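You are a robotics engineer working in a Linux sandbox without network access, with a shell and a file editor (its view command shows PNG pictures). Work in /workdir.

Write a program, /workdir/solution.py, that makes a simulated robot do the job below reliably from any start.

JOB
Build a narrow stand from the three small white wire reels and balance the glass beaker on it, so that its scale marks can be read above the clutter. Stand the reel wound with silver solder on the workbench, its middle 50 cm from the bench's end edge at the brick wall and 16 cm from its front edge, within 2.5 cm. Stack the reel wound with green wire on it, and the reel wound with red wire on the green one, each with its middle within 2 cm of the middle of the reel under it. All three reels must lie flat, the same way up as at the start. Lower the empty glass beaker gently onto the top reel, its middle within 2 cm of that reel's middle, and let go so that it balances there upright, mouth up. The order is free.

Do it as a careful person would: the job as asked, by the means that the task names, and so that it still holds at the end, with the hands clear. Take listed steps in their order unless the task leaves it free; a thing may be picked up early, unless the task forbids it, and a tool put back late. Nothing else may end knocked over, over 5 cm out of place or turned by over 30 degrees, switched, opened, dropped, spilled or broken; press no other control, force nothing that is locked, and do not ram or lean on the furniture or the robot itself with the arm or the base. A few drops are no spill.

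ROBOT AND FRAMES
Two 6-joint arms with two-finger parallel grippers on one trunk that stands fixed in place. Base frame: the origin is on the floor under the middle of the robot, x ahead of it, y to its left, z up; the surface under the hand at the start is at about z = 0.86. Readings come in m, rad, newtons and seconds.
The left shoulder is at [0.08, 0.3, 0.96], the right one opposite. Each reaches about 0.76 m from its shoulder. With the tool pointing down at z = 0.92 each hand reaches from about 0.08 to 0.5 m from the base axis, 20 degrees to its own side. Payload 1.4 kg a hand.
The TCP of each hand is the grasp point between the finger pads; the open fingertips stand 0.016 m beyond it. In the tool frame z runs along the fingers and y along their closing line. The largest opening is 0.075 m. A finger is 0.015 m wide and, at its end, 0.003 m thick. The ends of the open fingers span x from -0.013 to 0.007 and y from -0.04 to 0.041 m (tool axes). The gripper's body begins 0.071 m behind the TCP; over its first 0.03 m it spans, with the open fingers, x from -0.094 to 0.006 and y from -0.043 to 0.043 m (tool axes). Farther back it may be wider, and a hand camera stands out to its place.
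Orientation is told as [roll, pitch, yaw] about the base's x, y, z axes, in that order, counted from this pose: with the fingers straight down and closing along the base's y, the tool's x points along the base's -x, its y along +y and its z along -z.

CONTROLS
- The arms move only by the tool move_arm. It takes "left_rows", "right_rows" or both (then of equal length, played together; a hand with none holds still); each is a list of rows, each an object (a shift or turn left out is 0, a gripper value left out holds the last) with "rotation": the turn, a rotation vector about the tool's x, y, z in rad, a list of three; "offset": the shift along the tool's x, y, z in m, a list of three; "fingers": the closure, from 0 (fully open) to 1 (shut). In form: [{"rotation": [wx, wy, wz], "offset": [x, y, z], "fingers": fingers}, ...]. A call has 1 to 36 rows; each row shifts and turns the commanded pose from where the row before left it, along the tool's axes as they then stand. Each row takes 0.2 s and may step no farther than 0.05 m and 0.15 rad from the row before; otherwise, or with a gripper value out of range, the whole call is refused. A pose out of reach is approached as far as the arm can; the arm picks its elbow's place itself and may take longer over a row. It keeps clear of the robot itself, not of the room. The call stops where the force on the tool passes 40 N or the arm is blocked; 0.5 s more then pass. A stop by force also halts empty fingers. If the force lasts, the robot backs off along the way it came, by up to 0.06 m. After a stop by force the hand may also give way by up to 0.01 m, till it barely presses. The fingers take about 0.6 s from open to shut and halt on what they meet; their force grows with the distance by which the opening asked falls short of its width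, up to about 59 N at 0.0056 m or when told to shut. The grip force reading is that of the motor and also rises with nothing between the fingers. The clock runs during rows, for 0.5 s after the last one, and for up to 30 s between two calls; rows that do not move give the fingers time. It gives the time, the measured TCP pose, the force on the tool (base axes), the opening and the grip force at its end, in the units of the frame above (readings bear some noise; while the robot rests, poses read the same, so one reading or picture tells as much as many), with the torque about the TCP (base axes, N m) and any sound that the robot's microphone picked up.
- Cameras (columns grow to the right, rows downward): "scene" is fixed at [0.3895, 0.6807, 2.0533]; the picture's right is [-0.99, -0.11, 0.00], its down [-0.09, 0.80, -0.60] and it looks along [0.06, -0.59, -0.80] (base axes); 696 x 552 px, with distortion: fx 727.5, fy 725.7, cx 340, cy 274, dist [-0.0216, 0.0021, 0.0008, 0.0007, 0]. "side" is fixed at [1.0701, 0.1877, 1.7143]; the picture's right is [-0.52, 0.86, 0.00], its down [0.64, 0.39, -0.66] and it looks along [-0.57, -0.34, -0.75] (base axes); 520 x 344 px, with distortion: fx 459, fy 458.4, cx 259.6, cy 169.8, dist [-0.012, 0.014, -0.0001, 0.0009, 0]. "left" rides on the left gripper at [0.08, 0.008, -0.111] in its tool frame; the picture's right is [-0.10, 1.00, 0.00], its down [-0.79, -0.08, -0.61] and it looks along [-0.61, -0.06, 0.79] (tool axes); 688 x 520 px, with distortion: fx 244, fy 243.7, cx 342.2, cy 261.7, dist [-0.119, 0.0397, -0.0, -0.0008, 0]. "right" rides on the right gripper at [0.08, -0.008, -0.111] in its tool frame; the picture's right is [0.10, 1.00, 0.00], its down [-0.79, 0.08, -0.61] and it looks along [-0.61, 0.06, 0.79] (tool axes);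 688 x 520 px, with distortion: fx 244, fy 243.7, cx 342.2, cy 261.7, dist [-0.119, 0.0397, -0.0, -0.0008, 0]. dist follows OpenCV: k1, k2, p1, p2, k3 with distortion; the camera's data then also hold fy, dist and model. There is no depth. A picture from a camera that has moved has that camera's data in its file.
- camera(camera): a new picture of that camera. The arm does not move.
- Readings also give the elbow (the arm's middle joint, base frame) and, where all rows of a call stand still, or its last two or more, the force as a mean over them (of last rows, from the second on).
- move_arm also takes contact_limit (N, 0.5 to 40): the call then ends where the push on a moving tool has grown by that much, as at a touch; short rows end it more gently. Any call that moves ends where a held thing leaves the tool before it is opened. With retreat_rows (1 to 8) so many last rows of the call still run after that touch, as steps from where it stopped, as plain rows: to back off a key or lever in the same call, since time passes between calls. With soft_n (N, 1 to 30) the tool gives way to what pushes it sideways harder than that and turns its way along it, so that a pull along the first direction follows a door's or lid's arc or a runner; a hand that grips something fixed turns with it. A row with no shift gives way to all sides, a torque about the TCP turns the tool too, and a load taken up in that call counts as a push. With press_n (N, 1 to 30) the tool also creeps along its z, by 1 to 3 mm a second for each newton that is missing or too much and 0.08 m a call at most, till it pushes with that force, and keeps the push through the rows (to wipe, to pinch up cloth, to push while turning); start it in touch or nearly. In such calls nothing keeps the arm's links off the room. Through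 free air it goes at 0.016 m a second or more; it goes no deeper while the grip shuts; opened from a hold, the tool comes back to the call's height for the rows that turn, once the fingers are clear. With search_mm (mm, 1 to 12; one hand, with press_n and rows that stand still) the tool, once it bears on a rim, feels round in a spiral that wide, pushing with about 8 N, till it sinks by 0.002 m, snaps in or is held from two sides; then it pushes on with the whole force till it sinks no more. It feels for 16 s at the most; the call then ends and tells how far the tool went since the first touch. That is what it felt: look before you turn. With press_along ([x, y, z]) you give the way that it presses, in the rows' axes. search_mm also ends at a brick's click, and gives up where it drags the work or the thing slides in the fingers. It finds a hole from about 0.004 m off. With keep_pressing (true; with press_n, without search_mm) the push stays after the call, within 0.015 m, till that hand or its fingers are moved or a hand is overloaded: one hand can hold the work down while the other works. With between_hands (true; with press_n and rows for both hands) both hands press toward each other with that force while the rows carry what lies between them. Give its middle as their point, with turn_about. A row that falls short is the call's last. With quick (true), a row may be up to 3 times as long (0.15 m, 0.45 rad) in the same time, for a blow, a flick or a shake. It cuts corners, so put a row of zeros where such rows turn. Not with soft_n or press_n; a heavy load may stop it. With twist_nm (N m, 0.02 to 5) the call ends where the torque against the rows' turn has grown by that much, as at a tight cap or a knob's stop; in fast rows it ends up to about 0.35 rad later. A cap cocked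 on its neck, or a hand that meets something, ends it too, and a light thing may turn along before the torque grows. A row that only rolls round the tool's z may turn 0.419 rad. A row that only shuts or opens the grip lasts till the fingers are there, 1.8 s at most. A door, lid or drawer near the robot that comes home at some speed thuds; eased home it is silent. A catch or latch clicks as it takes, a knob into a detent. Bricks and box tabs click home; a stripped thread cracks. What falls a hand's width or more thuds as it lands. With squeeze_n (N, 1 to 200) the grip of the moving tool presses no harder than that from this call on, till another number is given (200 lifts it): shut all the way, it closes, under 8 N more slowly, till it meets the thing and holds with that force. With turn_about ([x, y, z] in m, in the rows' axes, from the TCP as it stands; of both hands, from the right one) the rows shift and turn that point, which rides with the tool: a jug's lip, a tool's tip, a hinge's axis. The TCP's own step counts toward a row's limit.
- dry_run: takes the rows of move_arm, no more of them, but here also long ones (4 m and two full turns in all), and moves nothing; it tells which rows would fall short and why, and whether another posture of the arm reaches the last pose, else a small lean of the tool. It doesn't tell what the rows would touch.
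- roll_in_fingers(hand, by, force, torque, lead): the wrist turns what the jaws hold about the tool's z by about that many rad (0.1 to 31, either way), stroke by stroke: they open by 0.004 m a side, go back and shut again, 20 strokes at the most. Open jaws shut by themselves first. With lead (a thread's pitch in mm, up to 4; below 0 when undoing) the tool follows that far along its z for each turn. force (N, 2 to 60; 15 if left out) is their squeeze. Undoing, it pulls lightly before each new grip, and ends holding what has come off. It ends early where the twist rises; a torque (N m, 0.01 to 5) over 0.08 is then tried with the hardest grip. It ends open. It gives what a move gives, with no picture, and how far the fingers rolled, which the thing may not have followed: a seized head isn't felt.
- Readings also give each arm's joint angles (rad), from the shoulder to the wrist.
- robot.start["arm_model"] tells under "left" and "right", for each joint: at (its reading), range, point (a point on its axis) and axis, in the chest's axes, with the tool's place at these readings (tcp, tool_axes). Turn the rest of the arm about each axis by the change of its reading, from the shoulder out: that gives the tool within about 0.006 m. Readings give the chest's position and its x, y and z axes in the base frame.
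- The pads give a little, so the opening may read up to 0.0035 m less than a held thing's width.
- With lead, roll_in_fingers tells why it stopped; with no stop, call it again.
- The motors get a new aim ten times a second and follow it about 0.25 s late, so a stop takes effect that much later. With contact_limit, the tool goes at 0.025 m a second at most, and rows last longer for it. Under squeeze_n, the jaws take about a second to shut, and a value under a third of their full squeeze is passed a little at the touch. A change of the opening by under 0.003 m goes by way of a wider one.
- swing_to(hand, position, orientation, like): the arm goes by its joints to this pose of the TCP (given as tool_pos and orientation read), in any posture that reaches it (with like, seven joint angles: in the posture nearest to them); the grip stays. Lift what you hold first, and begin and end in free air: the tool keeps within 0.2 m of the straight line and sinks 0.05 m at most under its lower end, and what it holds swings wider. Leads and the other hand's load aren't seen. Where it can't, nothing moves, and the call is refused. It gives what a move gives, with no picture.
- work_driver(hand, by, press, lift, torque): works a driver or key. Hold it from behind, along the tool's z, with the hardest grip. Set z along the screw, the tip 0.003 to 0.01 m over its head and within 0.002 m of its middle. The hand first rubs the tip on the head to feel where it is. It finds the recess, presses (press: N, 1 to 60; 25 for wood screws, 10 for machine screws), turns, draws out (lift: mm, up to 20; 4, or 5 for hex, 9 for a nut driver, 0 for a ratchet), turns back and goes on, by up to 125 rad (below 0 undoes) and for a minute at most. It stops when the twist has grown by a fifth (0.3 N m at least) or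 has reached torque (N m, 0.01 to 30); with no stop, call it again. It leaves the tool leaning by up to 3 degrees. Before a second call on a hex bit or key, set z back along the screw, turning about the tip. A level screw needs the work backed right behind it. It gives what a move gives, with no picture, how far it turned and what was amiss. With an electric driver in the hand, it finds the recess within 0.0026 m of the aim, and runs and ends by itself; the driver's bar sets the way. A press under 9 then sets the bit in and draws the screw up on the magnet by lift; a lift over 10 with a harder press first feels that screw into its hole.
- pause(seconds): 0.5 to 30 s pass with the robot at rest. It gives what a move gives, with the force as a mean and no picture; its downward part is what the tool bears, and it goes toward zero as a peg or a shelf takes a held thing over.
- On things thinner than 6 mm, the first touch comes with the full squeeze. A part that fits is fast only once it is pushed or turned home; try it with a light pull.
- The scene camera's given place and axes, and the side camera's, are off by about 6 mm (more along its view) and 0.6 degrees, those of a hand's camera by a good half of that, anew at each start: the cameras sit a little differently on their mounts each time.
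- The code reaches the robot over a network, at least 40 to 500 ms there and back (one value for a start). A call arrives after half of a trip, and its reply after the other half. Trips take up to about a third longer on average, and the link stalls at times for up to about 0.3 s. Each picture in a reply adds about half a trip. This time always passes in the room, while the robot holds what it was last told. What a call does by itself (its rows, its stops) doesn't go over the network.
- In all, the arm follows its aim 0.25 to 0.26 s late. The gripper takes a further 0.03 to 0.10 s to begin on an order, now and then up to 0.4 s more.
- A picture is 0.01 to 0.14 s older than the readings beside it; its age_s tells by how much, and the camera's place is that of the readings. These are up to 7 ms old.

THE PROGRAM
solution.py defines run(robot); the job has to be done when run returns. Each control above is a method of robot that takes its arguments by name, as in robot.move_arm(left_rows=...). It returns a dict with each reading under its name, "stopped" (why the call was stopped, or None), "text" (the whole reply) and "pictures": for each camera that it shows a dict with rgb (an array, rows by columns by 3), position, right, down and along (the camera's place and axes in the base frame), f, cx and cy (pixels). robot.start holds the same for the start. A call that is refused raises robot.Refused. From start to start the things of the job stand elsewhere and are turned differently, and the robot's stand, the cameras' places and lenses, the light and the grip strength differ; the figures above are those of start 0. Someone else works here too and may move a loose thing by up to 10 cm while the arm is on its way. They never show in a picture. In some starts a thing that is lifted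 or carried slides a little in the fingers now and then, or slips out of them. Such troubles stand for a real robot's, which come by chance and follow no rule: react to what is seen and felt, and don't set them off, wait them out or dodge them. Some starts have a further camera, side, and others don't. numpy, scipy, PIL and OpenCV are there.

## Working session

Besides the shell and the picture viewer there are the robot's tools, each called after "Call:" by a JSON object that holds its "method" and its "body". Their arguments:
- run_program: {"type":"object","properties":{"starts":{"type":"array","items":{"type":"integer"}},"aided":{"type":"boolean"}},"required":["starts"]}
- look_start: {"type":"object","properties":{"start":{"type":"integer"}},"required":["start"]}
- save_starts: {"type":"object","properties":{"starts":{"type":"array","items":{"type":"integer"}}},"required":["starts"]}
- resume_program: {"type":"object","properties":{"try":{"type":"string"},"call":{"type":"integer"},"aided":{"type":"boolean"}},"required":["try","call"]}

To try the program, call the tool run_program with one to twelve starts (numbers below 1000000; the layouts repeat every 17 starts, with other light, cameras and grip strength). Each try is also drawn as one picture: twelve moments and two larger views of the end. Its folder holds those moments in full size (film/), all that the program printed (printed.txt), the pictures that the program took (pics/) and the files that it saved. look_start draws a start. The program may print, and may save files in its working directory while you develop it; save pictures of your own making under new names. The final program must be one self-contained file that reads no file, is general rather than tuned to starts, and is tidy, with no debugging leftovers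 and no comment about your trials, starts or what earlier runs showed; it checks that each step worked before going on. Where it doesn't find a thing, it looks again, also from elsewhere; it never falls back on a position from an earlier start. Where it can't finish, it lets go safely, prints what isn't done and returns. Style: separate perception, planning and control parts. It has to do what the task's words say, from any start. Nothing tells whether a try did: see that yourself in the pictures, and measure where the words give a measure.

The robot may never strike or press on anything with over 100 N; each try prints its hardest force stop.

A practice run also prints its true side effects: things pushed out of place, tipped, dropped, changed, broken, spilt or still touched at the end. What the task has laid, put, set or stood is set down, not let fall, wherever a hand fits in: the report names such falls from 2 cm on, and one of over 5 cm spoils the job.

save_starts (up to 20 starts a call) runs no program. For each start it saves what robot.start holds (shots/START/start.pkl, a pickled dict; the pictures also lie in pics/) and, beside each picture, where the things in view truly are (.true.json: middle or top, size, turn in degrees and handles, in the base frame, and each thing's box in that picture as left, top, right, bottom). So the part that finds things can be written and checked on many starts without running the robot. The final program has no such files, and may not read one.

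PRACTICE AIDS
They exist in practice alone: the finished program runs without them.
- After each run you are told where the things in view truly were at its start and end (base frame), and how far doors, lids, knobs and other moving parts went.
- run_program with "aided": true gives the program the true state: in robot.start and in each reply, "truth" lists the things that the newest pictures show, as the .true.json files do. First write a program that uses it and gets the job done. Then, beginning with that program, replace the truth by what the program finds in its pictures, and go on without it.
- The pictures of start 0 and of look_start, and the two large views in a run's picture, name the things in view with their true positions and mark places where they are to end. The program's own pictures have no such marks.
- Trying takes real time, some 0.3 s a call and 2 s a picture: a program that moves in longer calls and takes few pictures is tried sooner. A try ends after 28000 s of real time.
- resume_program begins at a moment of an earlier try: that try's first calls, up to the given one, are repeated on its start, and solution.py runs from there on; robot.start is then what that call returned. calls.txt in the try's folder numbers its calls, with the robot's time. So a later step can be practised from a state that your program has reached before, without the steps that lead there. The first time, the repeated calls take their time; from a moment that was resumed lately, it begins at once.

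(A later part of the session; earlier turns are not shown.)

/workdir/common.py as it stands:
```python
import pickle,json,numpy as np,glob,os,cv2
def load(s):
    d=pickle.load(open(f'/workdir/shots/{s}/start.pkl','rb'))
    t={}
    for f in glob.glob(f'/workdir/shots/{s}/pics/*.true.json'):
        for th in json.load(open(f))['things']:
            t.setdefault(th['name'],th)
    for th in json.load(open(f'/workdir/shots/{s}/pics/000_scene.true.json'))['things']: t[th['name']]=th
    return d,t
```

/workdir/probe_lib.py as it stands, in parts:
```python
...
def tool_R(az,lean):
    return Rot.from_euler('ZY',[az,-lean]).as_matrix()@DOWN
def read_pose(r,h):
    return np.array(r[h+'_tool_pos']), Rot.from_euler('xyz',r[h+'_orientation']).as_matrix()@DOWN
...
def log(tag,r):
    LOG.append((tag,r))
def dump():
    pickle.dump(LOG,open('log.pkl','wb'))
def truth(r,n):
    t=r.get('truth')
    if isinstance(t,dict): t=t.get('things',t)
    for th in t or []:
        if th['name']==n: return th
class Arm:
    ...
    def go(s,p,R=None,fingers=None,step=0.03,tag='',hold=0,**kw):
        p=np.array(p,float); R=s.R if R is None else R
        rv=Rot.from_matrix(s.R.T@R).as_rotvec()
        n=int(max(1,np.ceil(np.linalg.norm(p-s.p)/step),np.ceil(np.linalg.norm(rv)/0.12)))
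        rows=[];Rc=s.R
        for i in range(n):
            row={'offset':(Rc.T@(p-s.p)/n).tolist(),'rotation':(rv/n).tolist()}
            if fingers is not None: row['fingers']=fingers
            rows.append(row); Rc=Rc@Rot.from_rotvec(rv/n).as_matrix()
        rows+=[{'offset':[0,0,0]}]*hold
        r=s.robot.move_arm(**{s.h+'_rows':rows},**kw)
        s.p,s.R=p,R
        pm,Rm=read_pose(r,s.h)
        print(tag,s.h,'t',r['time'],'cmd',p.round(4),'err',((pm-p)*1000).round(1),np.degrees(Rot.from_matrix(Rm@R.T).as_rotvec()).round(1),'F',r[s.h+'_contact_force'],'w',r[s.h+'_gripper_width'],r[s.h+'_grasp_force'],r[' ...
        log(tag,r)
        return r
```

View /workdir/pics/a.png

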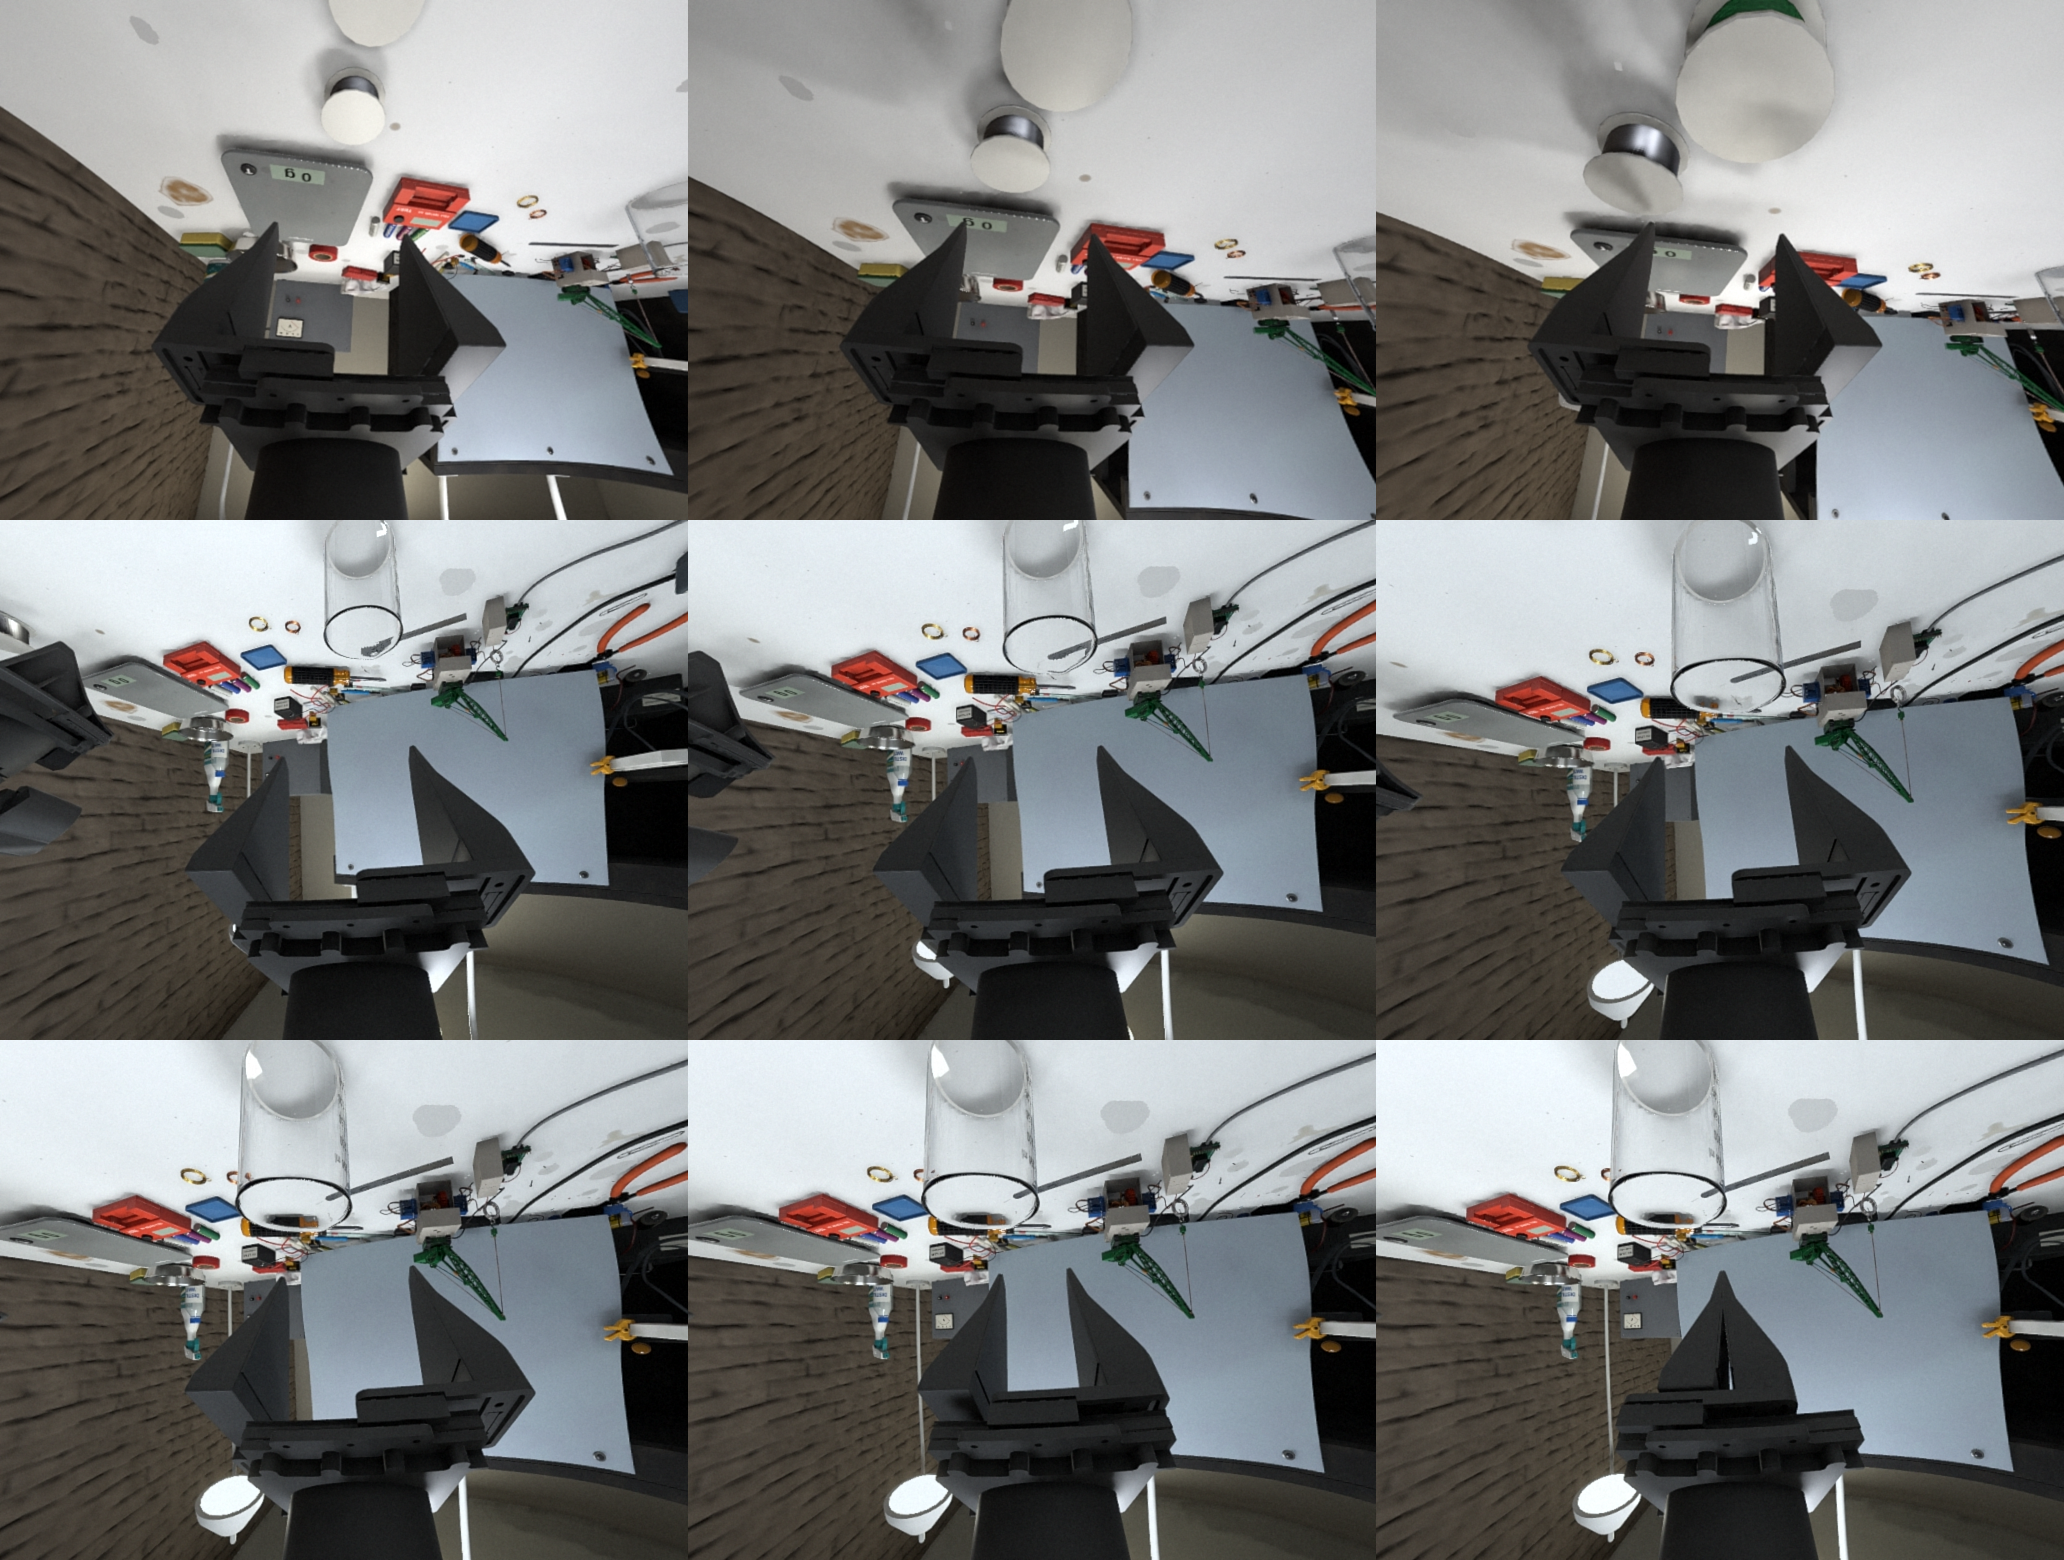

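```bash
cd /workdir; python3 -c "
import cv2,glob,numpy as np,pickle
a=cv2.imread('runs/003_start0/pics/033_scene.png')[150:500,180:560]
b=cv2.imread('runs/003_start0/pics/034_side.png')[20:344,100:452]
cv2.imwrite('pics/a.png',np.hstack([cv2.resize(a,(950,875),interpolation=cv2.INTER_CUBIC),cv2.resize(b,(950,875),interpolation=cv2.INTER_CUBIC)]))
L=pickle.load(open('runs/003_start0/log.pkl','rb'))
for t,r in L:
    if t=='cam': print(list(r.keys())); print(r['truth'][:3]); break
print(cv2.imread('runs/003_start0/film/11_27s.png').shape, cv2.imread('runs/003_start0/film.png').shape)
"
```

```text
['stopped', 'text', 'taken', 'truth', 'pictures']
[{'name': 'solder reel', 'centre': [0.589, -0.263, 0.874], 'size': [0.052, 0.052, 0.028], 'yaw': 95.0, 'tilt': 0, 'foot_top_z': [0.86, 0.888]}, {'name': 'workbench right end', 'top': [0.58, -0.27, 0.86], 'size': [0.6, 0.22], 'yaw': -90.0}, {'name': 'green wire reel', 'centre': [0.509, -0.265, 0.874], 'size': [0.052, 0.052, 0.028], 'yaw': 23.0, 'tilt': 0, 'foot_top_z': [0.86, 0.888]}]
(400, 640, 3) (1000, 1280, 3)
```

View /workdir/pics/a.png

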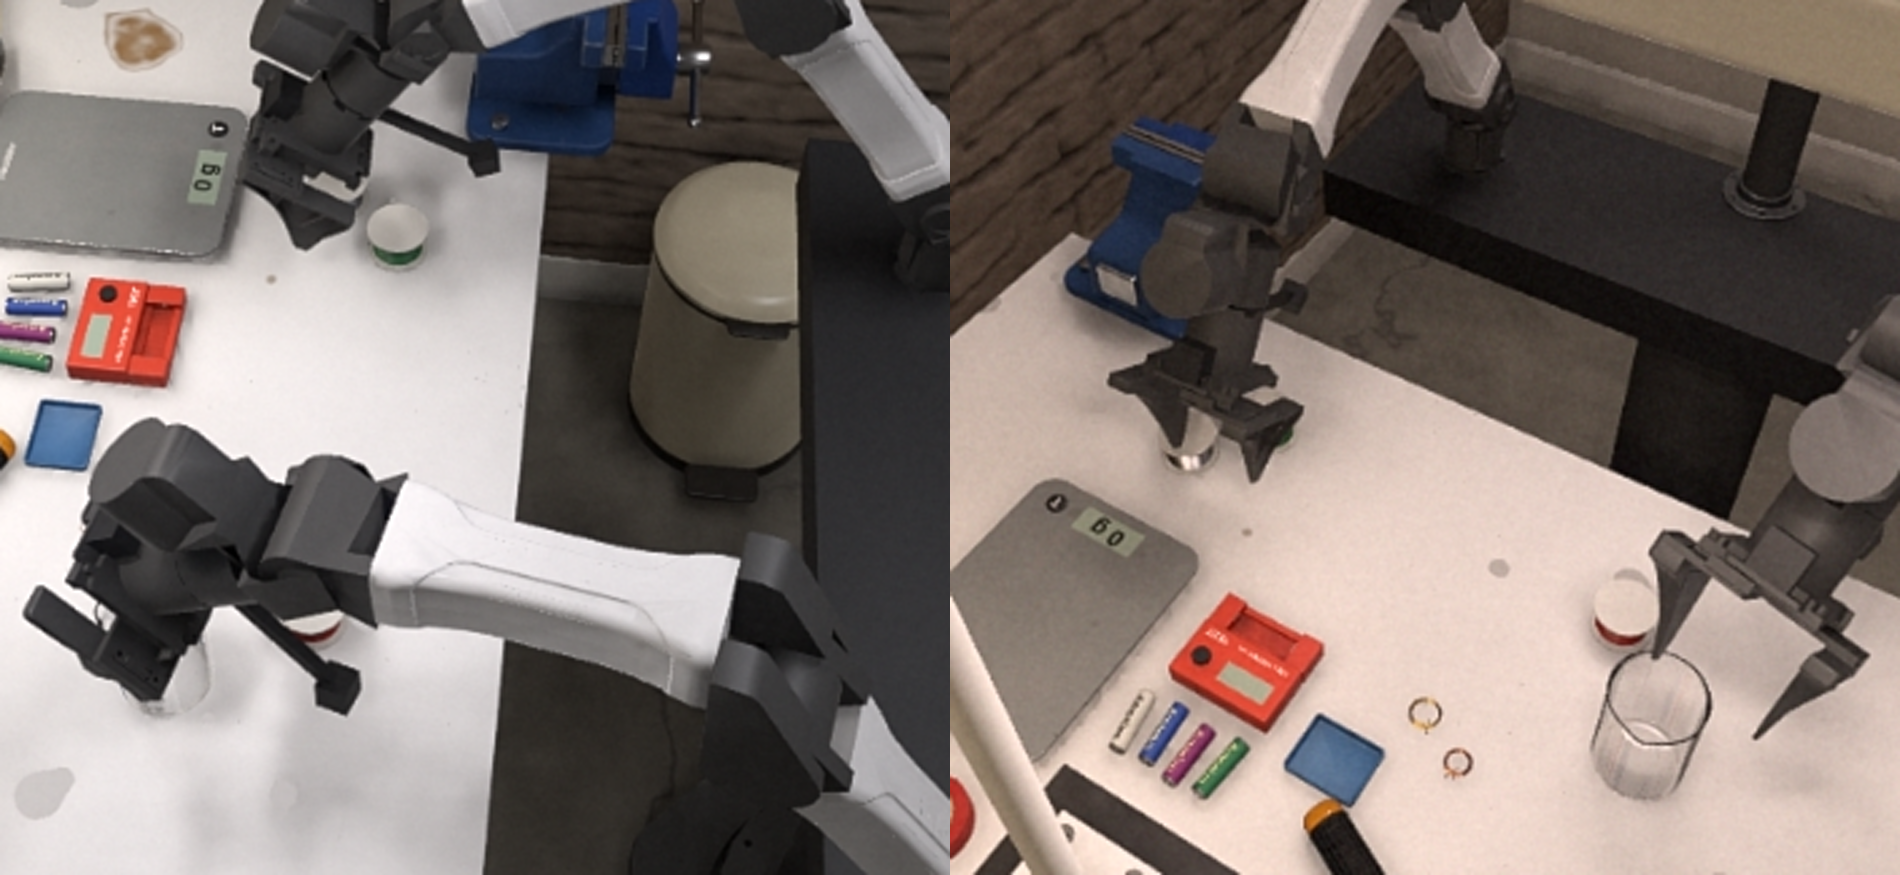

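```bash
cd /workdir; cat >> common.py <<'E'
def proj(p,X):
    R=np.array([p['right'],p['down'],p['along']]); Y=(np.asarray(X)-p['position'])@R.T
    x=Y[...,0]/Y[...,2];y=Y[...,1]/Y[...,2];r2=x*x+y*y;k1,k2,p1,p2,k3=p['dist']
    g=1+k1*r2+k2*r2*r2
    return np.stack([p['f']*(x*g+2*p1*x*y+p2*(r2+2*x*x))+p['cx'],p['fy']*(y*g+p1*(r2+2*y*y)+2*p2*x*y)+p['cy']],-1),Y[...,2]
def circ(c,r,z,n=48):
    a=np.linspace(0,2*np.pi,n,endpoint=False); return np.stack([c[0]+r*np.cos(a),c[1]+r*np.sin(a),z+0*a],-1)
def draw(im,p,X,col,k=1):
    uv,z=proj(p,X)
    if z.min()>0.02: cv2.polylines(im,[np.round(((uv+.5)*k-.5)*16).astype(np.int32)],True,col,1,cv2.LINE_AA,4)
def grid(ims,n):
    ims=list(ims)
    while len(ims)%n: ims.append(ims[0]*0)
    return np.vstack([np.hstack(ims[i:i+n]) for i in range(0,len(ims),n)])
E
python3 -c "
from common import *
L=pickle.load(open('runs/003_start0/log.pkl','rb'))
ims=[]
for t,r in L:
    if t!='cam': continue
    (c,p),=r['pictures'].items()
    if c not in('left','right'): continue
    im=p['rgb'][:,:,::-1].copy()
    for th in r['truth']:
        if 'reel' in th['name']:
            draw(im,p,circ(th['centre'],.026,.888),(0,0,255));draw(im,p,circ(th['centre'],.026,.86),(255,0,0))
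        if 'beaker' in th['name']:
            draw(im,p,circ(th['centre'],.035,.955),(0,0,255));draw(im,p,circ(th['centre'],.034,.86),(255,0,0))
    ims.append(im[:300,100:600])
cv2.imwrite('pics/a.png',grid(ims[:6],3))
"
```

```text
(no output)
```

View /workdir/pics/a.png

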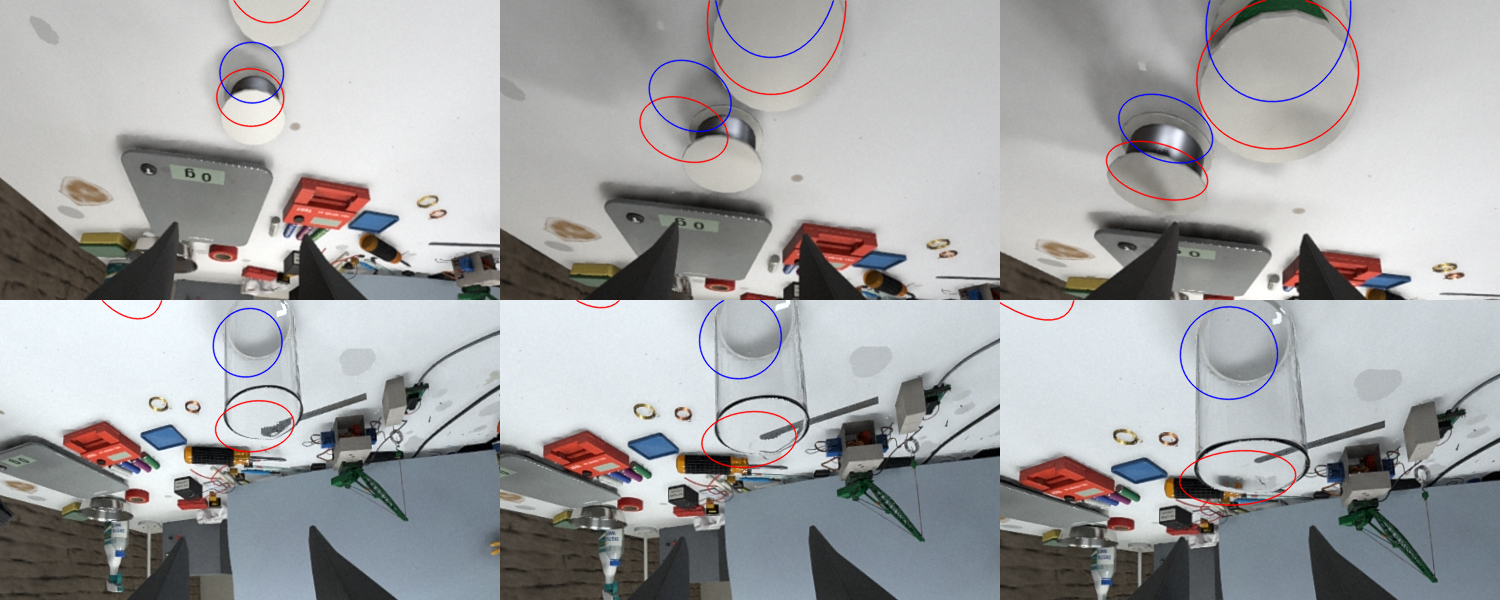

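```bash
cd /workdir; cat probe_lib.py > solution.py; cat >> solution.py <<'E'
def run(robot):
    s=robot.start; log('start',s)
    A=Arm(robot,'right'); L=Arm(robot,'left')
    def see(cam,n):
        r=robot.camera(camera=cam); log('cam',r); t=truth(r,n)
        print('   truth',cam,n,t and (t['centre'],t['yaw'],t['tilt'],t['foot_top_z']))
        return None if t is None else np.array(t['centre'])
    def settle(a,p,**kw):
        r=a.go(p+(a.p-a.last if hasattr(a,'last') else 0)*0,step=0.01,**kw)
        e=np.array(p)-read_pose(r,a.h)[0]
        if np.linalg.norm(e)>0.002: r=a.go(a.p+0.8*e,tag='fix')
        return r
    goal=np.array(truth(s,'workbench right end')['top'])+[-0.03,0.17,0]
    A.go(A.p+[0,0,0.10],tag='up'); L.go(L.p+[0,0,0.14],tag='up')
    for k,n in enumerate(['solder reel','green wire reel']):
        c=see('scene',n)
        R=tool_R(A.az(c),np.radians(38))
        A.go(c+[-0.02,0,0.09],R,tag='hover'); c=see('right',n)
        A.go(c+[0,0,0.05],R,tag='hover'); c=see('right',n)
        settle(A,c+[0,0,0.008]); see('right',n)
        A.go(A.p,fingers=1,hold=4,tag='close',squeeze_n=25); see('right',n)
        A.go(A.p+[0,0,0.05],tag='lift',step=0.01); see('right',n)
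        R=tool_R(A.az(goal),np.radians(38))
        A.go(goal+[0,0,0.022+0.028*k+0.025],R,tag='carry',step=0.02); see('right',n)
        for j in range(8):
            A.go(A.p+[0,0,-0.005],tag='down'); see('right',n)
        A.go(A.p,fingers=0,hold=3,tag='open'); see('right',n)
        A.go(A.p+[-0.02,0,0.07],tag='away',step=0.015); see('right',n)
    A.go([0.38,-0.3,1.0],tool_R(0,0.3))
    n='lab beaker'
    b=see('scene',n)
    az=L.az(b)+0.06; R=tool_R(az,np.radians(50)); side=np.array([-np.sin(az),np.cos(az),0])
    L.go(b+side*0.032+[-0.03,0,0.13],R,fingers=0.5); b=see('left',n)
    settle(L,b+side*0.032+[0,0,0.08]); b=see('left',n)
    settle(L,b+side*0.032+[0,0,0.048-0.010]); see('left',n)
    L.go(L.p,fingers=1,hold=4,tag='close',squeeze_n=25); see('left',n)
    L.go(L.p+[0,0,0.03],tag='lift',step=0.01); see('left',n);see('side',n)
    L.go(L.p+[-0.02,0.02,0],tag='carry',step=0.01); see('left',n)
    for j in range(8):
        L.go(L.p+[0,0,-0.005],tag='down'); see('left',n)
    L.go(L.p,fingers=0.5,hold=3,tag='open'); see('left',n)
    L.go(L.p+[0,0,0.06],tag='away',step=0.015); see('left',n)
    dump()
E
sed -i "s/,list(r\['pictures'\]))/)/" solution.py probe_lib.py
```

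```text
(no output)
```

Call:
{"method": "run_program", "body": {"starts": [0], "aided": true}}

```text
start 0: the program ran to its end; ended at 87 s after 107 calls; force stops 0; side effects: none; picture: runs/004_start0/film.png
truly, at the start (base frame, m): solder reel middle [0.589, -0.263, 0.874], turned 95.0 degrees; workbench right end top [0.58, -0.27, 0.86], turned -90.0 degrees; green wire reel middle [0.509, -0.265, 0.874], turned 23.0 degrees; red wire reel middle [0.53, 0.087, 0.874], turned 154.0 degrees; lab beaker middle [0.63, 0.143, 0.907], turned -177.0 degrees; vice jaw middle [0.345, -0.47, 0.93], slid to 0.0 (shut 0.0, open 0.08); vice screw bar middle [0.27, -0.47, 0.906], turned to 0.0 degrees (shut 0.0, open 200.0); parts scale tare button middle [0.679, -0.365, 0.879], slid to -0.0 (shut 0.0, open 0.002); control cable middle [0.717, 0.373, 0.863]; hook down button middle [0.692, 0.47, 0.903], slid to -0.0 (shut 0.0, open 0.003); cell tester middle [0.715, -0.145, 0.871], turned -90.0 degrees; connector box middle [0.752, 0.291, 0.88], turned -85.0 degrees; test button middle [0.735, -0.172, 0.884], slid to -0.0 (shut 0.0, open 0.003); hook up button middle [0.692, 0.5, 0.903], slid to -0.0 (shut 0.0, open 0.003); parts scale middle [0.765, -0.31, 0.869], turned -90.0 degrees; speed dial middle [0.727, 0.475, 0.907], turned to -0.0 degrees (shut -60.0, open 60.0)
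truly, at the end (base frame, m): solder reel middle [0.623, -0.414, 0.874], turned 92.0 degrees; workbench right end top [0.58, -0.27, 0.86], turned -90.0 degrees; green wire reel middle [0.543, -0.118, 0.874], turned 40.0 degrees; red wire reel middle [0.53, 0.087, 0.874], turned 154.0 degrees; lab beaker middle [0.611, 0.159, 0.907], turned 176.0 degrees; vice jaw middle [0.345, -0.47, 0.93], slid to 0.0 (shut 0.0, open 0.08); hoist line middle [0.773, 0.295, 0.963], slid to 0.0 (shut -0.044, open 0.069); crane hook middle [0.773, 0.295, 0.937], turned to -0.0 degrees (shut -100.0, open 100.0); connector box middle [0.752, 0.291, 0.88], turned -85.0 degrees; steel rule middle [0.773, 0.183, 0.86], turned -77.0 degrees; solder coil middle [0.773, 0.295, 0.917], turned -118.0 degrees; crane boom middle [0.82, 0.246, 0.952], turned to -0.0 degrees (shut 0.0, open 360.0); vice screw bar middle [0.27, -0.47, 0.906], turned to 0.0 degrees (shut 0.0, open 200.0); copper wire coil middle [0.703, 0.032, 0.862], turned 90.0 degrees; model crane middle [0.814, 0.23, 0.898], turned -90.0 degrees; winch drum middle [0.81, 0.234, 0.88], turned to 0.0 degrees (shut -587.0, open 928.0)
truly, parts that move: vice jaw slides from 0 (shut) to 80 (open) mm: 0 at the start, 0 to 0 on the way, 0 at the end; vice screw bar turns from 0 (shut) to 200 (open) degrees: 0 at the start, 0 to 0 on the way, 0 at the end; parts scale tare button slides from 0 (shut) to 2 (open) mm: -0 at the start, -0 to -0 on the way, -0 at the end; hook down button slides from 0 (shut) to 3 (open) mm: -0 at the start, -0 to -0 on the way, -0 at the end; test button slides from 0 (shut) to 3 (open) mm: -0 at the start, -0 to -0 on the way, -0 at the end; hook up button slides from 0 (shut) to 3 (open) mm: -0 at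 the start, -0 to -0 on the way, -0 at the end; speed dial turns from -60 (shut) to 60 (open) degrees: -0 at the start, -0 to -0 on the way, -0 at the end; crane boom turns from 0 (shut) to 360 (open) degrees: -0 at the start, -0 to -0 on the way, -0 at the end
.9] w 0.0093 24.2 None
   truth left lab beaker ([0.625, 0.14, 0.909], 175.0, 3, [0.859, 0.959])
lift left t 73.4 cmd [0.6364 0.1746 0.9831] err [ -5.5   0.2 -35.6] [ 0.4  1.9 -0.2] F [-2.3, 0.9, -4.0] w 0.009 22.5 None
   truth left lab beaker ([0.619, 0.141, 0.919], 175.0, 3, [0.869, 0.968])
   truth side lab beaker ([0.619, 0.141, 0.919], 175.0, 3, [0.869, 0.968])
carry left t 75.0 cmd [0.6164 0.1946 0.9831] err [ -4.7   0.4 -34.5] [0.7 2.  0.1] F [8.8, -1.8, -0.6] w 0.009 22.8 None
   truth left lab beaker ([0.6, 0.162, 0.92], 175.0, 2, [0.87, 0.969])
down left t 75.9 cmd [0.6164 0.1946 0.9781] err [ -4.3   0.5 -31.2] [0.7 1.9 0.1] F [4.4, -1.4, -0.2] w 0.009 22.8 None
   truth left lab beaker ([0.601, 0.162, 0.918], 175.0, 2, [0.869, 0.968])
down left t 76.9 cmd [0.6164 0.1946 0.9731] err [ -4.8   0.9 -30.2] [0.6 1.8 0.1] F [0.7, -0.4, 0.5] w 0.009 23.2 None
   truth left lab beaker ([0.6, 0.162, 0.914], 175.0, 2, [0.865, 0.964])
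down left t 77.9 cmd [0.6164 0.1946 0.9681] err [ -4.4   0.7 -26.7] [0.6 1.5 0.1] F [7.0, -0.6, 0.8] w 0.009 23.2 None
   truth left lab beaker ([0.601, 0.162, 0.911], 175.0, 2, [0.862, 0.961])
down left t 78.8 cmd [0.6164 0.1946 0.9631] err [ -4.2   0.8 -24.9] [0.5 1.2 0.1] F [4.9, -1.3, 0.3] w 0.009 23.4 None
   truth left lab beaker ([0.601, 0.162, 0.91], 176.0, 2, [0.861, 0.959])
down left t 79.9 cmd [0.6164 0.1946 0.9581] err [ -3.1   0.8 -21.4] [0.5 0.7 0.2] F [2.4, -1.1, 1.0] w 0.009 22.4 None
   truth left lab beaker ([0.603, 0.162, 0.909], 176.0, 2, [0.86, 0.957])
down left t 80.8 cmd [0.6164 0.1946 0.9531] err [ -1.6   0.2 -16.3] [0.4 0.1 0.2] F [2.7, -0.9, 1.5] w 0.009 22.7 None
   truth left lab beaker ([0.605, 0.162, 0.909], 176.0, 2, [0.859, 0.958])
down left t 81.8 cmd [0.6164 0.1946 0.9481] err [  0.8  -0.1 -11.5] [ 0.1 -0.7  0.1] F [1.6, -0.3, 3.7] w 0.009 23.2 None
   truth left lab beaker ([0.607, 0.161, 0.909], 176.0, 3, [0.859, 0.959])
down left t 82.8 cmd [0.6164 0.1946 0.9431] err [ 2.5 -0.1 -6.5] [ 0.1 -1.3  0. ] F [1.2, -0.5, 4.4] w 0.009 22.9 None
   truth left lab beaker ([0.609, 0.161, 0.909], 176.0, 3, [0.859, 0.96])
open left t 84.5 cmd [0.6164 0.1946 0.9431] err [ 3.3 -0.2 -6.4] [-0.  -1.7  0.2] F [1.6, -0.5, 3.2] w 0.0371 0.0 None
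   truth left lab beaker ([0.611, 0.159, 0.907], 176.0, 0, [0.86, 0.955])
away left t 86.3 cmd [0.6164 0.1946 1.0031] err [ -0.9   0.8 -29.4] [0.4 0.5 0.2] F [-6.1, 0.3, -5.2] w 0.0371 0.0 None
   truth left lab beaker ([0.611, 0.159, 0.907], 176.0, 0, [0.86, 0.955])
```

```bash
cd /workdir; head -86 runs/004_start0/printed.txt | sed 's/ right t / /; s/ left t / /; s/None$//; s/   truth [a-z]* //; s/wire reel//' | cut -c1-150
```

```text
up 1.4 cmd [ 0.4003 -0.3     0.9855] err [-0.9  1.  -6.1] [-0.   0.8 -0. ] F [-1.6, 0.6, -2.8] w 0.0751 0.1 
up 3.0 cmd [0.3938 0.2994 1.0276] err [ -1.3  -0.3 -25.1] [ 0.   0.3 -0. ] F [-2.7, -0.4, -2.5] w 0.0751 0.2 
solder reel ([0.589, -0.263, 0.874], 95.0, 0, [0.86, 0.888])
hover 5.0 cmd [ 0.569 -0.263  0.964] err [-1.7 -1.7  7.7] [ 0.1 -0.4 -0.1] F [-8.2, -1.8, -1.6] w 0.0751 0.0 
solder reel ([0.589, -0.263, 0.874], 95.0, 0, [0.86, 0.888])
hover 6.2 cmd [ 0.589 -0.263  0.924] err [-1.  -0.3  6.7] [ 0.1 -0.4 -0. ] F [-2.2, -1.4, 0.2] w 0.0751 0.2 
solder reel ([0.593, -0.359, 0.874], 96.0, 0, [0.86, 0.888])
 9.2 cmd [ 0.593 -0.359  0.882] err [16.   5.7 34.2] [-0.4 -5.7  0.7] F [-1.8, 1.4, 5.9] w 0.0748 0.1 
fix 10.2 cmd [ 0.5802 -0.3636  0.8546] err [37.2  1.6 59.7] [ -1.8 -11.2   0.9] F [2.7, 0.9, 9.5] w 0.0748 0.1 
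solder reel ([0.624, -0.418, 0.874], 93.0, 0, [0.86, 0.888])
close 15.3 cmd [ 0.5802 -0.3636  0.8546] err [23.8  1.2 34. ] [-0.2 -6.8  0.8] F [-1.2, 1.2, 5.9] w 0.0 3.1 
solder reel ([0.623, -0.414, 0.874], 92.0, 0, [0.86, 0.888])
lift 17.3 cmd [ 0.5802 -0.3636  0.9046] err [ -2.7   3.3 -12.1] [0.6 1.4 0.3] F [-2.0, 0.4, -3.0] w 0.0 0.0 
solder reel ([0.623, -0.414, 0.874], 92.0, 0, [0.86, 0.888])
carry 20.9 cmd [ 0.55  -0.1    0.907] err [-0.5  0.3  3.5] [ 0.2 -0.5  0.2] F [-9.1, -3.6, -1.6] w 0.0 0.1 
solder reel ([0.623, -0.414, 0.874], 92.0, 0, [0.86, 0.888])
down 21.9 cmd [ 0.55  -0.1    0.902] err [0.3 0.9 6.9] [ 0.2 -0.5  0.3] F [-5.9, -2.5, 0.7] w 0.0 0.0 
solder reel ([0.623, -0.414, 0.874], 92.0, 0, [0.86, 0.888])
down 22.8 cmd [ 0.55  -0.1    0.897] err [0.5 1.2 8.5] [ 0.3 -0.7  0.3] F [-0.4, 0.6, 2.0] w 0.0 0.1 
solder reel ([0.623, -0.414, 0.874], 92.0, 0, [0.86, 0.888])
down 23.9 cmd [ 0.55  -0.1    0.892] err [0.5 0.9 7.6] [ 0.2 -0.5  0.3] F [0.4, 1.0, 2.3] w 0.0 0.0 
solder reel ([0.623, -0.414, 0.874], 92.0, 0, [0.86, 0.888])
down 24.8 cmd [ 0.55  -0.1    0.887] err [0.5 1.1 8. ] [ 0.2 -0.6  0.3] F [-0.2, -0.7, 1.6] w 0.0 0.0 
solder reel ([0.623, -0.414, 0.874], 92.0, 0, [0.86, 0.888])
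down 25.8 cmd [ 0.55  -0.1    0.882] err [0.9 1.3 7.4] [ 0.2 -0.6  0.3] F [-0.3, -0.6, 1.0] w 0.0 0.1 
solder reel ([0.623, -0.414, 0.874], 92.0, 0, [0.86, 0.888])
down 26.8 cmd [ 0.55  -0.1    0.877] err [ 0.9  0.9 10.2] [ 0.2 -0.6  0.2] F [1.6, 0.1, 3.5] w 0.0 0.0 
solder reel ([0.623, -0.414, 0.874], 92.0, 0, [0.86, 0.888])
down 27.7 cmd [ 0.55  -0.1    0.872] err [ 1.   1.  14.8] [ 0.2 -0.6  0.2] F [1.2, 0.6, 6.3] w 0.0 0.1 
solder reel ([0.623, -0.414, 0.874], 92.0, 0, [0.86, 0.888])
down 28.7 cmd [ 0.55  -0.1    0.867] err [ 0.8  1.  19.4] [ 0.3 -0.7  0.2] F [-1.8, -1.2, 7.7] w 0.0 0.0 
solder reel ([0.623, -0.414, 0.874], 92.0, 0, [0.86, 0.888])
open 30.7 cmd [ 0.55  -0.1    0.867] err [ 10.7 -24.   22.3] [-2.7 -2.3 -2.8] F [0.5, -4.0, 7.6] w 0.0745 0.0 
solder reel ([0.623, -0.414, 0.874], 92.0, 0, [0.86, 0.888])
away 32.5 cmd [ 0.53  -0.1    0.937] err [ -1.3  -3.1 -10.5] [-1.1  0.9 -0.1] F [0.0, -0.1, -2.1] w 0.0751 0.0 
solder reel ([0.623, -0.414, 0.874], 92.0, 0, [0.86, 0.888])
green  ([0.509, -0.265, 0.874], 23.0, 0, [0.86, 0.888])
hover 34.7 cmd [ 0.489 -0.265  0.964] err [ 0.1  1.1 -3. ] [-0.2  0.4  0.1] F [4.3, 1.3, -0.6] w 0.0751 0.1 
green  ([0.509, -0.265, 0.874], 23.0, 0, [0.86, 0.888])
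hover 36.0 cmd [ 0.509 -0.265  0.924] err [-0.7  0.5  5.1] [ 0.  -0.6 -0.2] F [-3.6, 0.7, 1.4] w 0.0751 0.0 
green  ([0.509, -0.265, 0.874], 23.0, 0, [0.86, 0.888])
 37.7 cmd [ 0.509 -0.265  0.882] err [0.5 0.8 6.2] [ 0.  -0.6 -0.2] F [-0.4, 0.1, 2.4] w 0.0751 0.1 
fix 38.5 cmd [ 0.5086 -0.2656  0.877 ] err [ 1.   1.4 10.4] [ 0.3 -0.7 -0. ] F [0.9, -1.5, 6.3] w 0.0748 0.1 
green  ([0.509, -0.265, 0.874], 23.0, 0, [0.86, 0.888])
close 41.7 cmd [ 0.5086 -0.2656  0.877 ] err [ 2.4  2.7 10.6] [ 0.8 -1.2  0.2] F [-1.3, 0.4, 2.8] w 0.0516 20.9 
green  ([0.51, -0.263, 0.874], 23.0, 0, [0.86, 0.888])
lift 43.7 cmd [ 0.5086 -0.2656  0.927 ] err [ -5.4   2.  -11.8] [0.6 1.8 0.3] F [-2.5, 0.2, -3.6] w 0.0516 21.1 
green  ([0.501, -0.264, 0.901], 23.0, 3, [0.885, 0.916])
carry 46.3 cmd [ 0.55  -0.1    0.935] err [-2.9 -2.7 -0.5] [ 0.2  0.2 -0.6] F [-7.2, -3.3, -3.2] w 0.0516 21.5 
green  ([0.548, -0.111, 0.921], 40.0, 2, [0.906, 0.936])
down 47.2 cmd [ 0.55 -0.1   0.93] err [-2.7 -1.9  2.5] [ 0.2  0.3 -0.6] F [-1.8, -0.6, 0.1] w 0.0516 20.7 
green  ([0.548, -0.111, 0.919], 40.0, 2, [0.904, 0.934])
down 48.2 cmd [ 0.55  -0.1    0.925] err [-1.6 -1.4  5. ] [ 0.4  0.2 -0.5] F [0.0, 0.9, 1.6] w 0.0516 21.1 
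green  ([0.549, -0.11, 0.917], 40.0, 2, [0.902, 0.932])
down 49.2 cmd [ 0.55 -0.1   0.92] err [-1.9 -2.2  4.3] [ 0.3  0.3 -0.5] F [0.0, 0.1, 2.8] w 0.0516 21.1 
green  ([0.549, -0.11, 0.911], 40.0, 2, [0.896, 0.926])
down 50.2 cmd [ 0.55  -0.1    0.915] err [-1.6 -1.3  4.1] [ 0.2  0.2 -0.5] F [-0.1, 0.0, 1.3] w 0.0516 21.0 
green  ([0.549, -0.11, 0.906], 40.0, 2, [0.891, 0.921])
down 51.3 cmd [ 0.55 -0.1   0.91] err [-2.  -2.3  3.7] [ 0.3  0.3 -0.6] F [0.2, 0.9, 2.0] w 0.0516 20.9 
green  ([0.548, -0.11, 0.9], 40.0, 2, [0.885, 0.915])
down 52.3 cmd [ 0.55  -0.1    0.905] err [-1.9 -1.3  4.5] [ 0.3  0.2 -0.5] F [0.6, -0.1, 1.0] w 0.0516 20.8 
green  ([0.549, -0.11, 0.896], 40.0, 2, [0.881, 0.911])
down 53.3 cmd [ 0.55 -0.1   0.9 ] err [-1.9 -1.5  4.8] [ 0.3  0.2 -0.5] F [-0.2, 0.4, 1.5] w 0.0516 20.7 
green  ([0.549, -0.11, 0.891], 40.0, 2, [0.876, 0.906])
down 54.2 cmd [ 0.55  -0.1    0.895] err [-1.8 -1.2  5.4] [ 0.3  0.2 -0.5] F [-0.6, -0.7, 0.9] w 0.0516 20.8 
green  ([0.549, -0.11, 0.887], 40.0, 2, [0.872, 0.902])
open 56.0 cmd [ 0.55  -0.1    0.895] err [-1.7 -1.   5.4] [ 0.1  0.1 -0.3] F [0.6, -1.2, 1.3] w 0.0748 0.0 
green  ([0.543, -0.118, 0.874], 40.0, 0, [0.86, 0.888])
away 57.8 cmd [ 0.53  -0.1    0.965] err [ -1.9  -1.5 -10.5] [-0.3  0.9  0.3] F [0.2, -0.1, -2.7] w 0.0748 0.1 
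green  ([0.543, -0.118, 0.874], 40.0, 0, [0.86, 0.888])
 60.4 cmd [ 0.38 -0.3   1.  ] err [ 1.3  0.5 -1.4] [-0.1  0.  -0.3] F [-1.5, 0.8, -1.3] w 0.0748 0.1 
lab beaker ([0.63, 0.143, 0.907], -177.0, 0, [0.86, 0.955])
 62.9 cmd [0.6066 0.1743 1.037 ] err [ -1.3   1.2 -13.4] [-0.5 -0.8  0.2] F [1.3, -0.6, 2.0] w 0.038 0.1 
lab beaker ([0.63, 0.143, 0.907], -177.0, 0, [0.86, 0.955])
 64.9 cmd [0.6366 0.1743 0.987 ] err [ -3.7  -1.8 -14.5] [-0.1 -0.4  0.2] F [-4.9, 0.1, -0.4] w 0.038 0.1 
fix 65.7 cmd [0.6396 0.1757 0.9986] err [ -1.7  -1.4 -14.6] [-0.2 -1.   0.3] F [-8.8, 1.4, -2.4] w 0.038 0.0 
lab beaker ([0.63, 0.143, 0.907], -177.0, 0, [0.86, 0.955])
 67.7 cmd [0.6366 0.1743 0.945 ] err [  0.3  -0.4 -10.1] [-0.2 -1.   0.2] F [0.5, -0.2, 1.7] w 0.038 0.0 
fix 68.5 cmd [0.6364 0.1746 0.9531] err [ -0.9  -0.1 -19.3] [-0.1 -0.5  0.2] F [-3.9, 1.1, -2.0] w 0.038 0.0 
lab beaker ([0.63, 0.143, 0.907], -177.0, 0, [0.86, 0.955])
close 71.9 cmd [0.6364 0.1746 0.9531] err [ -0.1  -0.7 -16.4] [-0.3 -0.5 -0.2] F [-2.8, 0.4, -0.9] w 0.0093 24.2 
lab beaker ([0.625, 0.14, 0.909], 175.0, 3, [0.859, 0.959])
lift 73.4 cmd [0.6364 0.1746 0.9831] err [ -5.5   0.2 -35.6] [ 0.4  1.9 -0.2] F [-2.3, 0.9, -4.0] w 0.009 22.5 
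lab beaker ([0.619, 0.141, 0.919], 175.0, 3, [0.869, 0.968])
lab beaker ([0.619, 0.141, 0.919], 175.0, 3, [0.869, 0.968])
carry 75.0 cmd [0.6164 0.1946 0.9831] err [ -4.7   0.4 -34.5] [0.7 2.  0.1] F [8.8, -1.8, -0.6] w 0.009 22.8 
```

View /workdir/runs/004_start0/film.png

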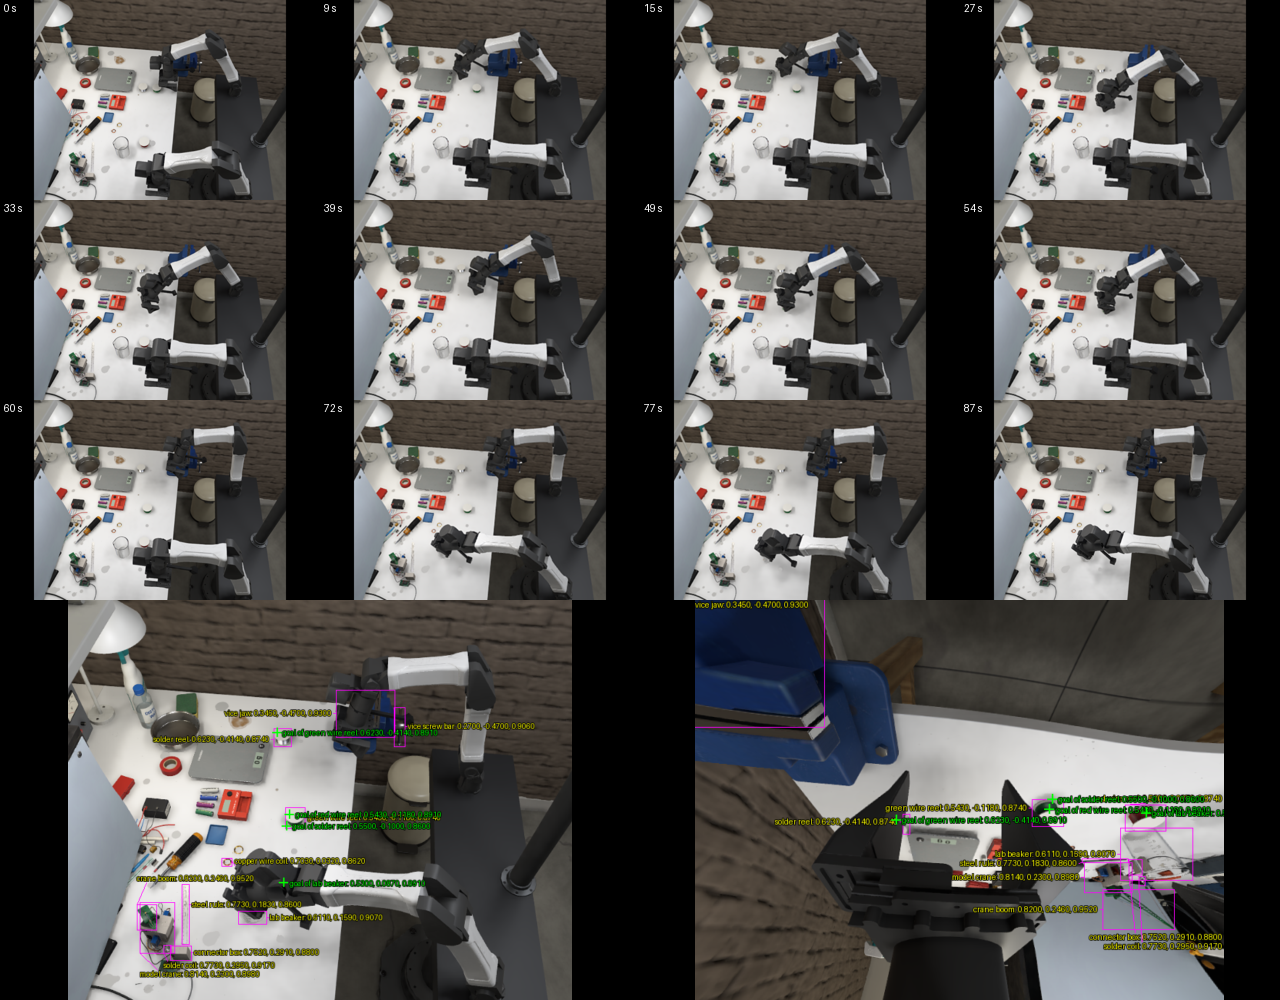

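```bash
cd /workdir; ls runs/004_start0/pics/*.png | xargs -n1 basename | tr '\n' ' '; python3 -c "
from common import *
f=sorted(glob.glob('runs/004_start0/pics/*right.png')); g=sorted(glob.glob('runs/004_start0/pics/*left.png'))
sel=[f[16],f[17],f[18],f[21],g[2],g[5]]
print(sel)
ims=[cv2.resize(cv2.imread(x)[0:360,170:520][::-1,::-1],None,fx=1.8,fy=1.8,interpolation=cv2.INTER_CUBIC) for x in sel]
cv2.imwrite('pics/a.png',grid(ims,3))
"
```

```text
000_left.png 000_right.png 000_scene.png 000_side.png 003_scene.png 005_right.png 007_right.png 011_right.png 014_right.png 016_right.png 019_right.png 021_right.png 023_right.png 025_right.png 027_right.png 029_right.png 032_right.png 034_right.png 036_right.png 038_right.png 041_right.png 042_scene.png 044_right.png 046_right.png 050_right.png 052_right.png 055_right.png 057_right.png 059_right.png 061_right.png 064_right.png 066_right.png 068_right.png 070_right.png 072_right.png 075_right.png 077_right.png 079_right.png 082_scene.png 084_left.png 088_left.png 091_left.png 094_left.png 096_left.png 097_side.png 099_left.png 101_left.png 103_left.png 106_left.png 108_left.png 110_left.png 112_left.png 114_left.png 117_left.png 119_left.png 121_left.png ['runs/004_start0/pics/041_right.png', 'runs/004_start0/pics/044_right.png', 'runs/004_start0/pics/046_right.png', 'runs/004_start0/pics/055_right.png', 'runs/004_start0/pics/088_left.png', 'runs/004_start0/pics/096_left.png']
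```

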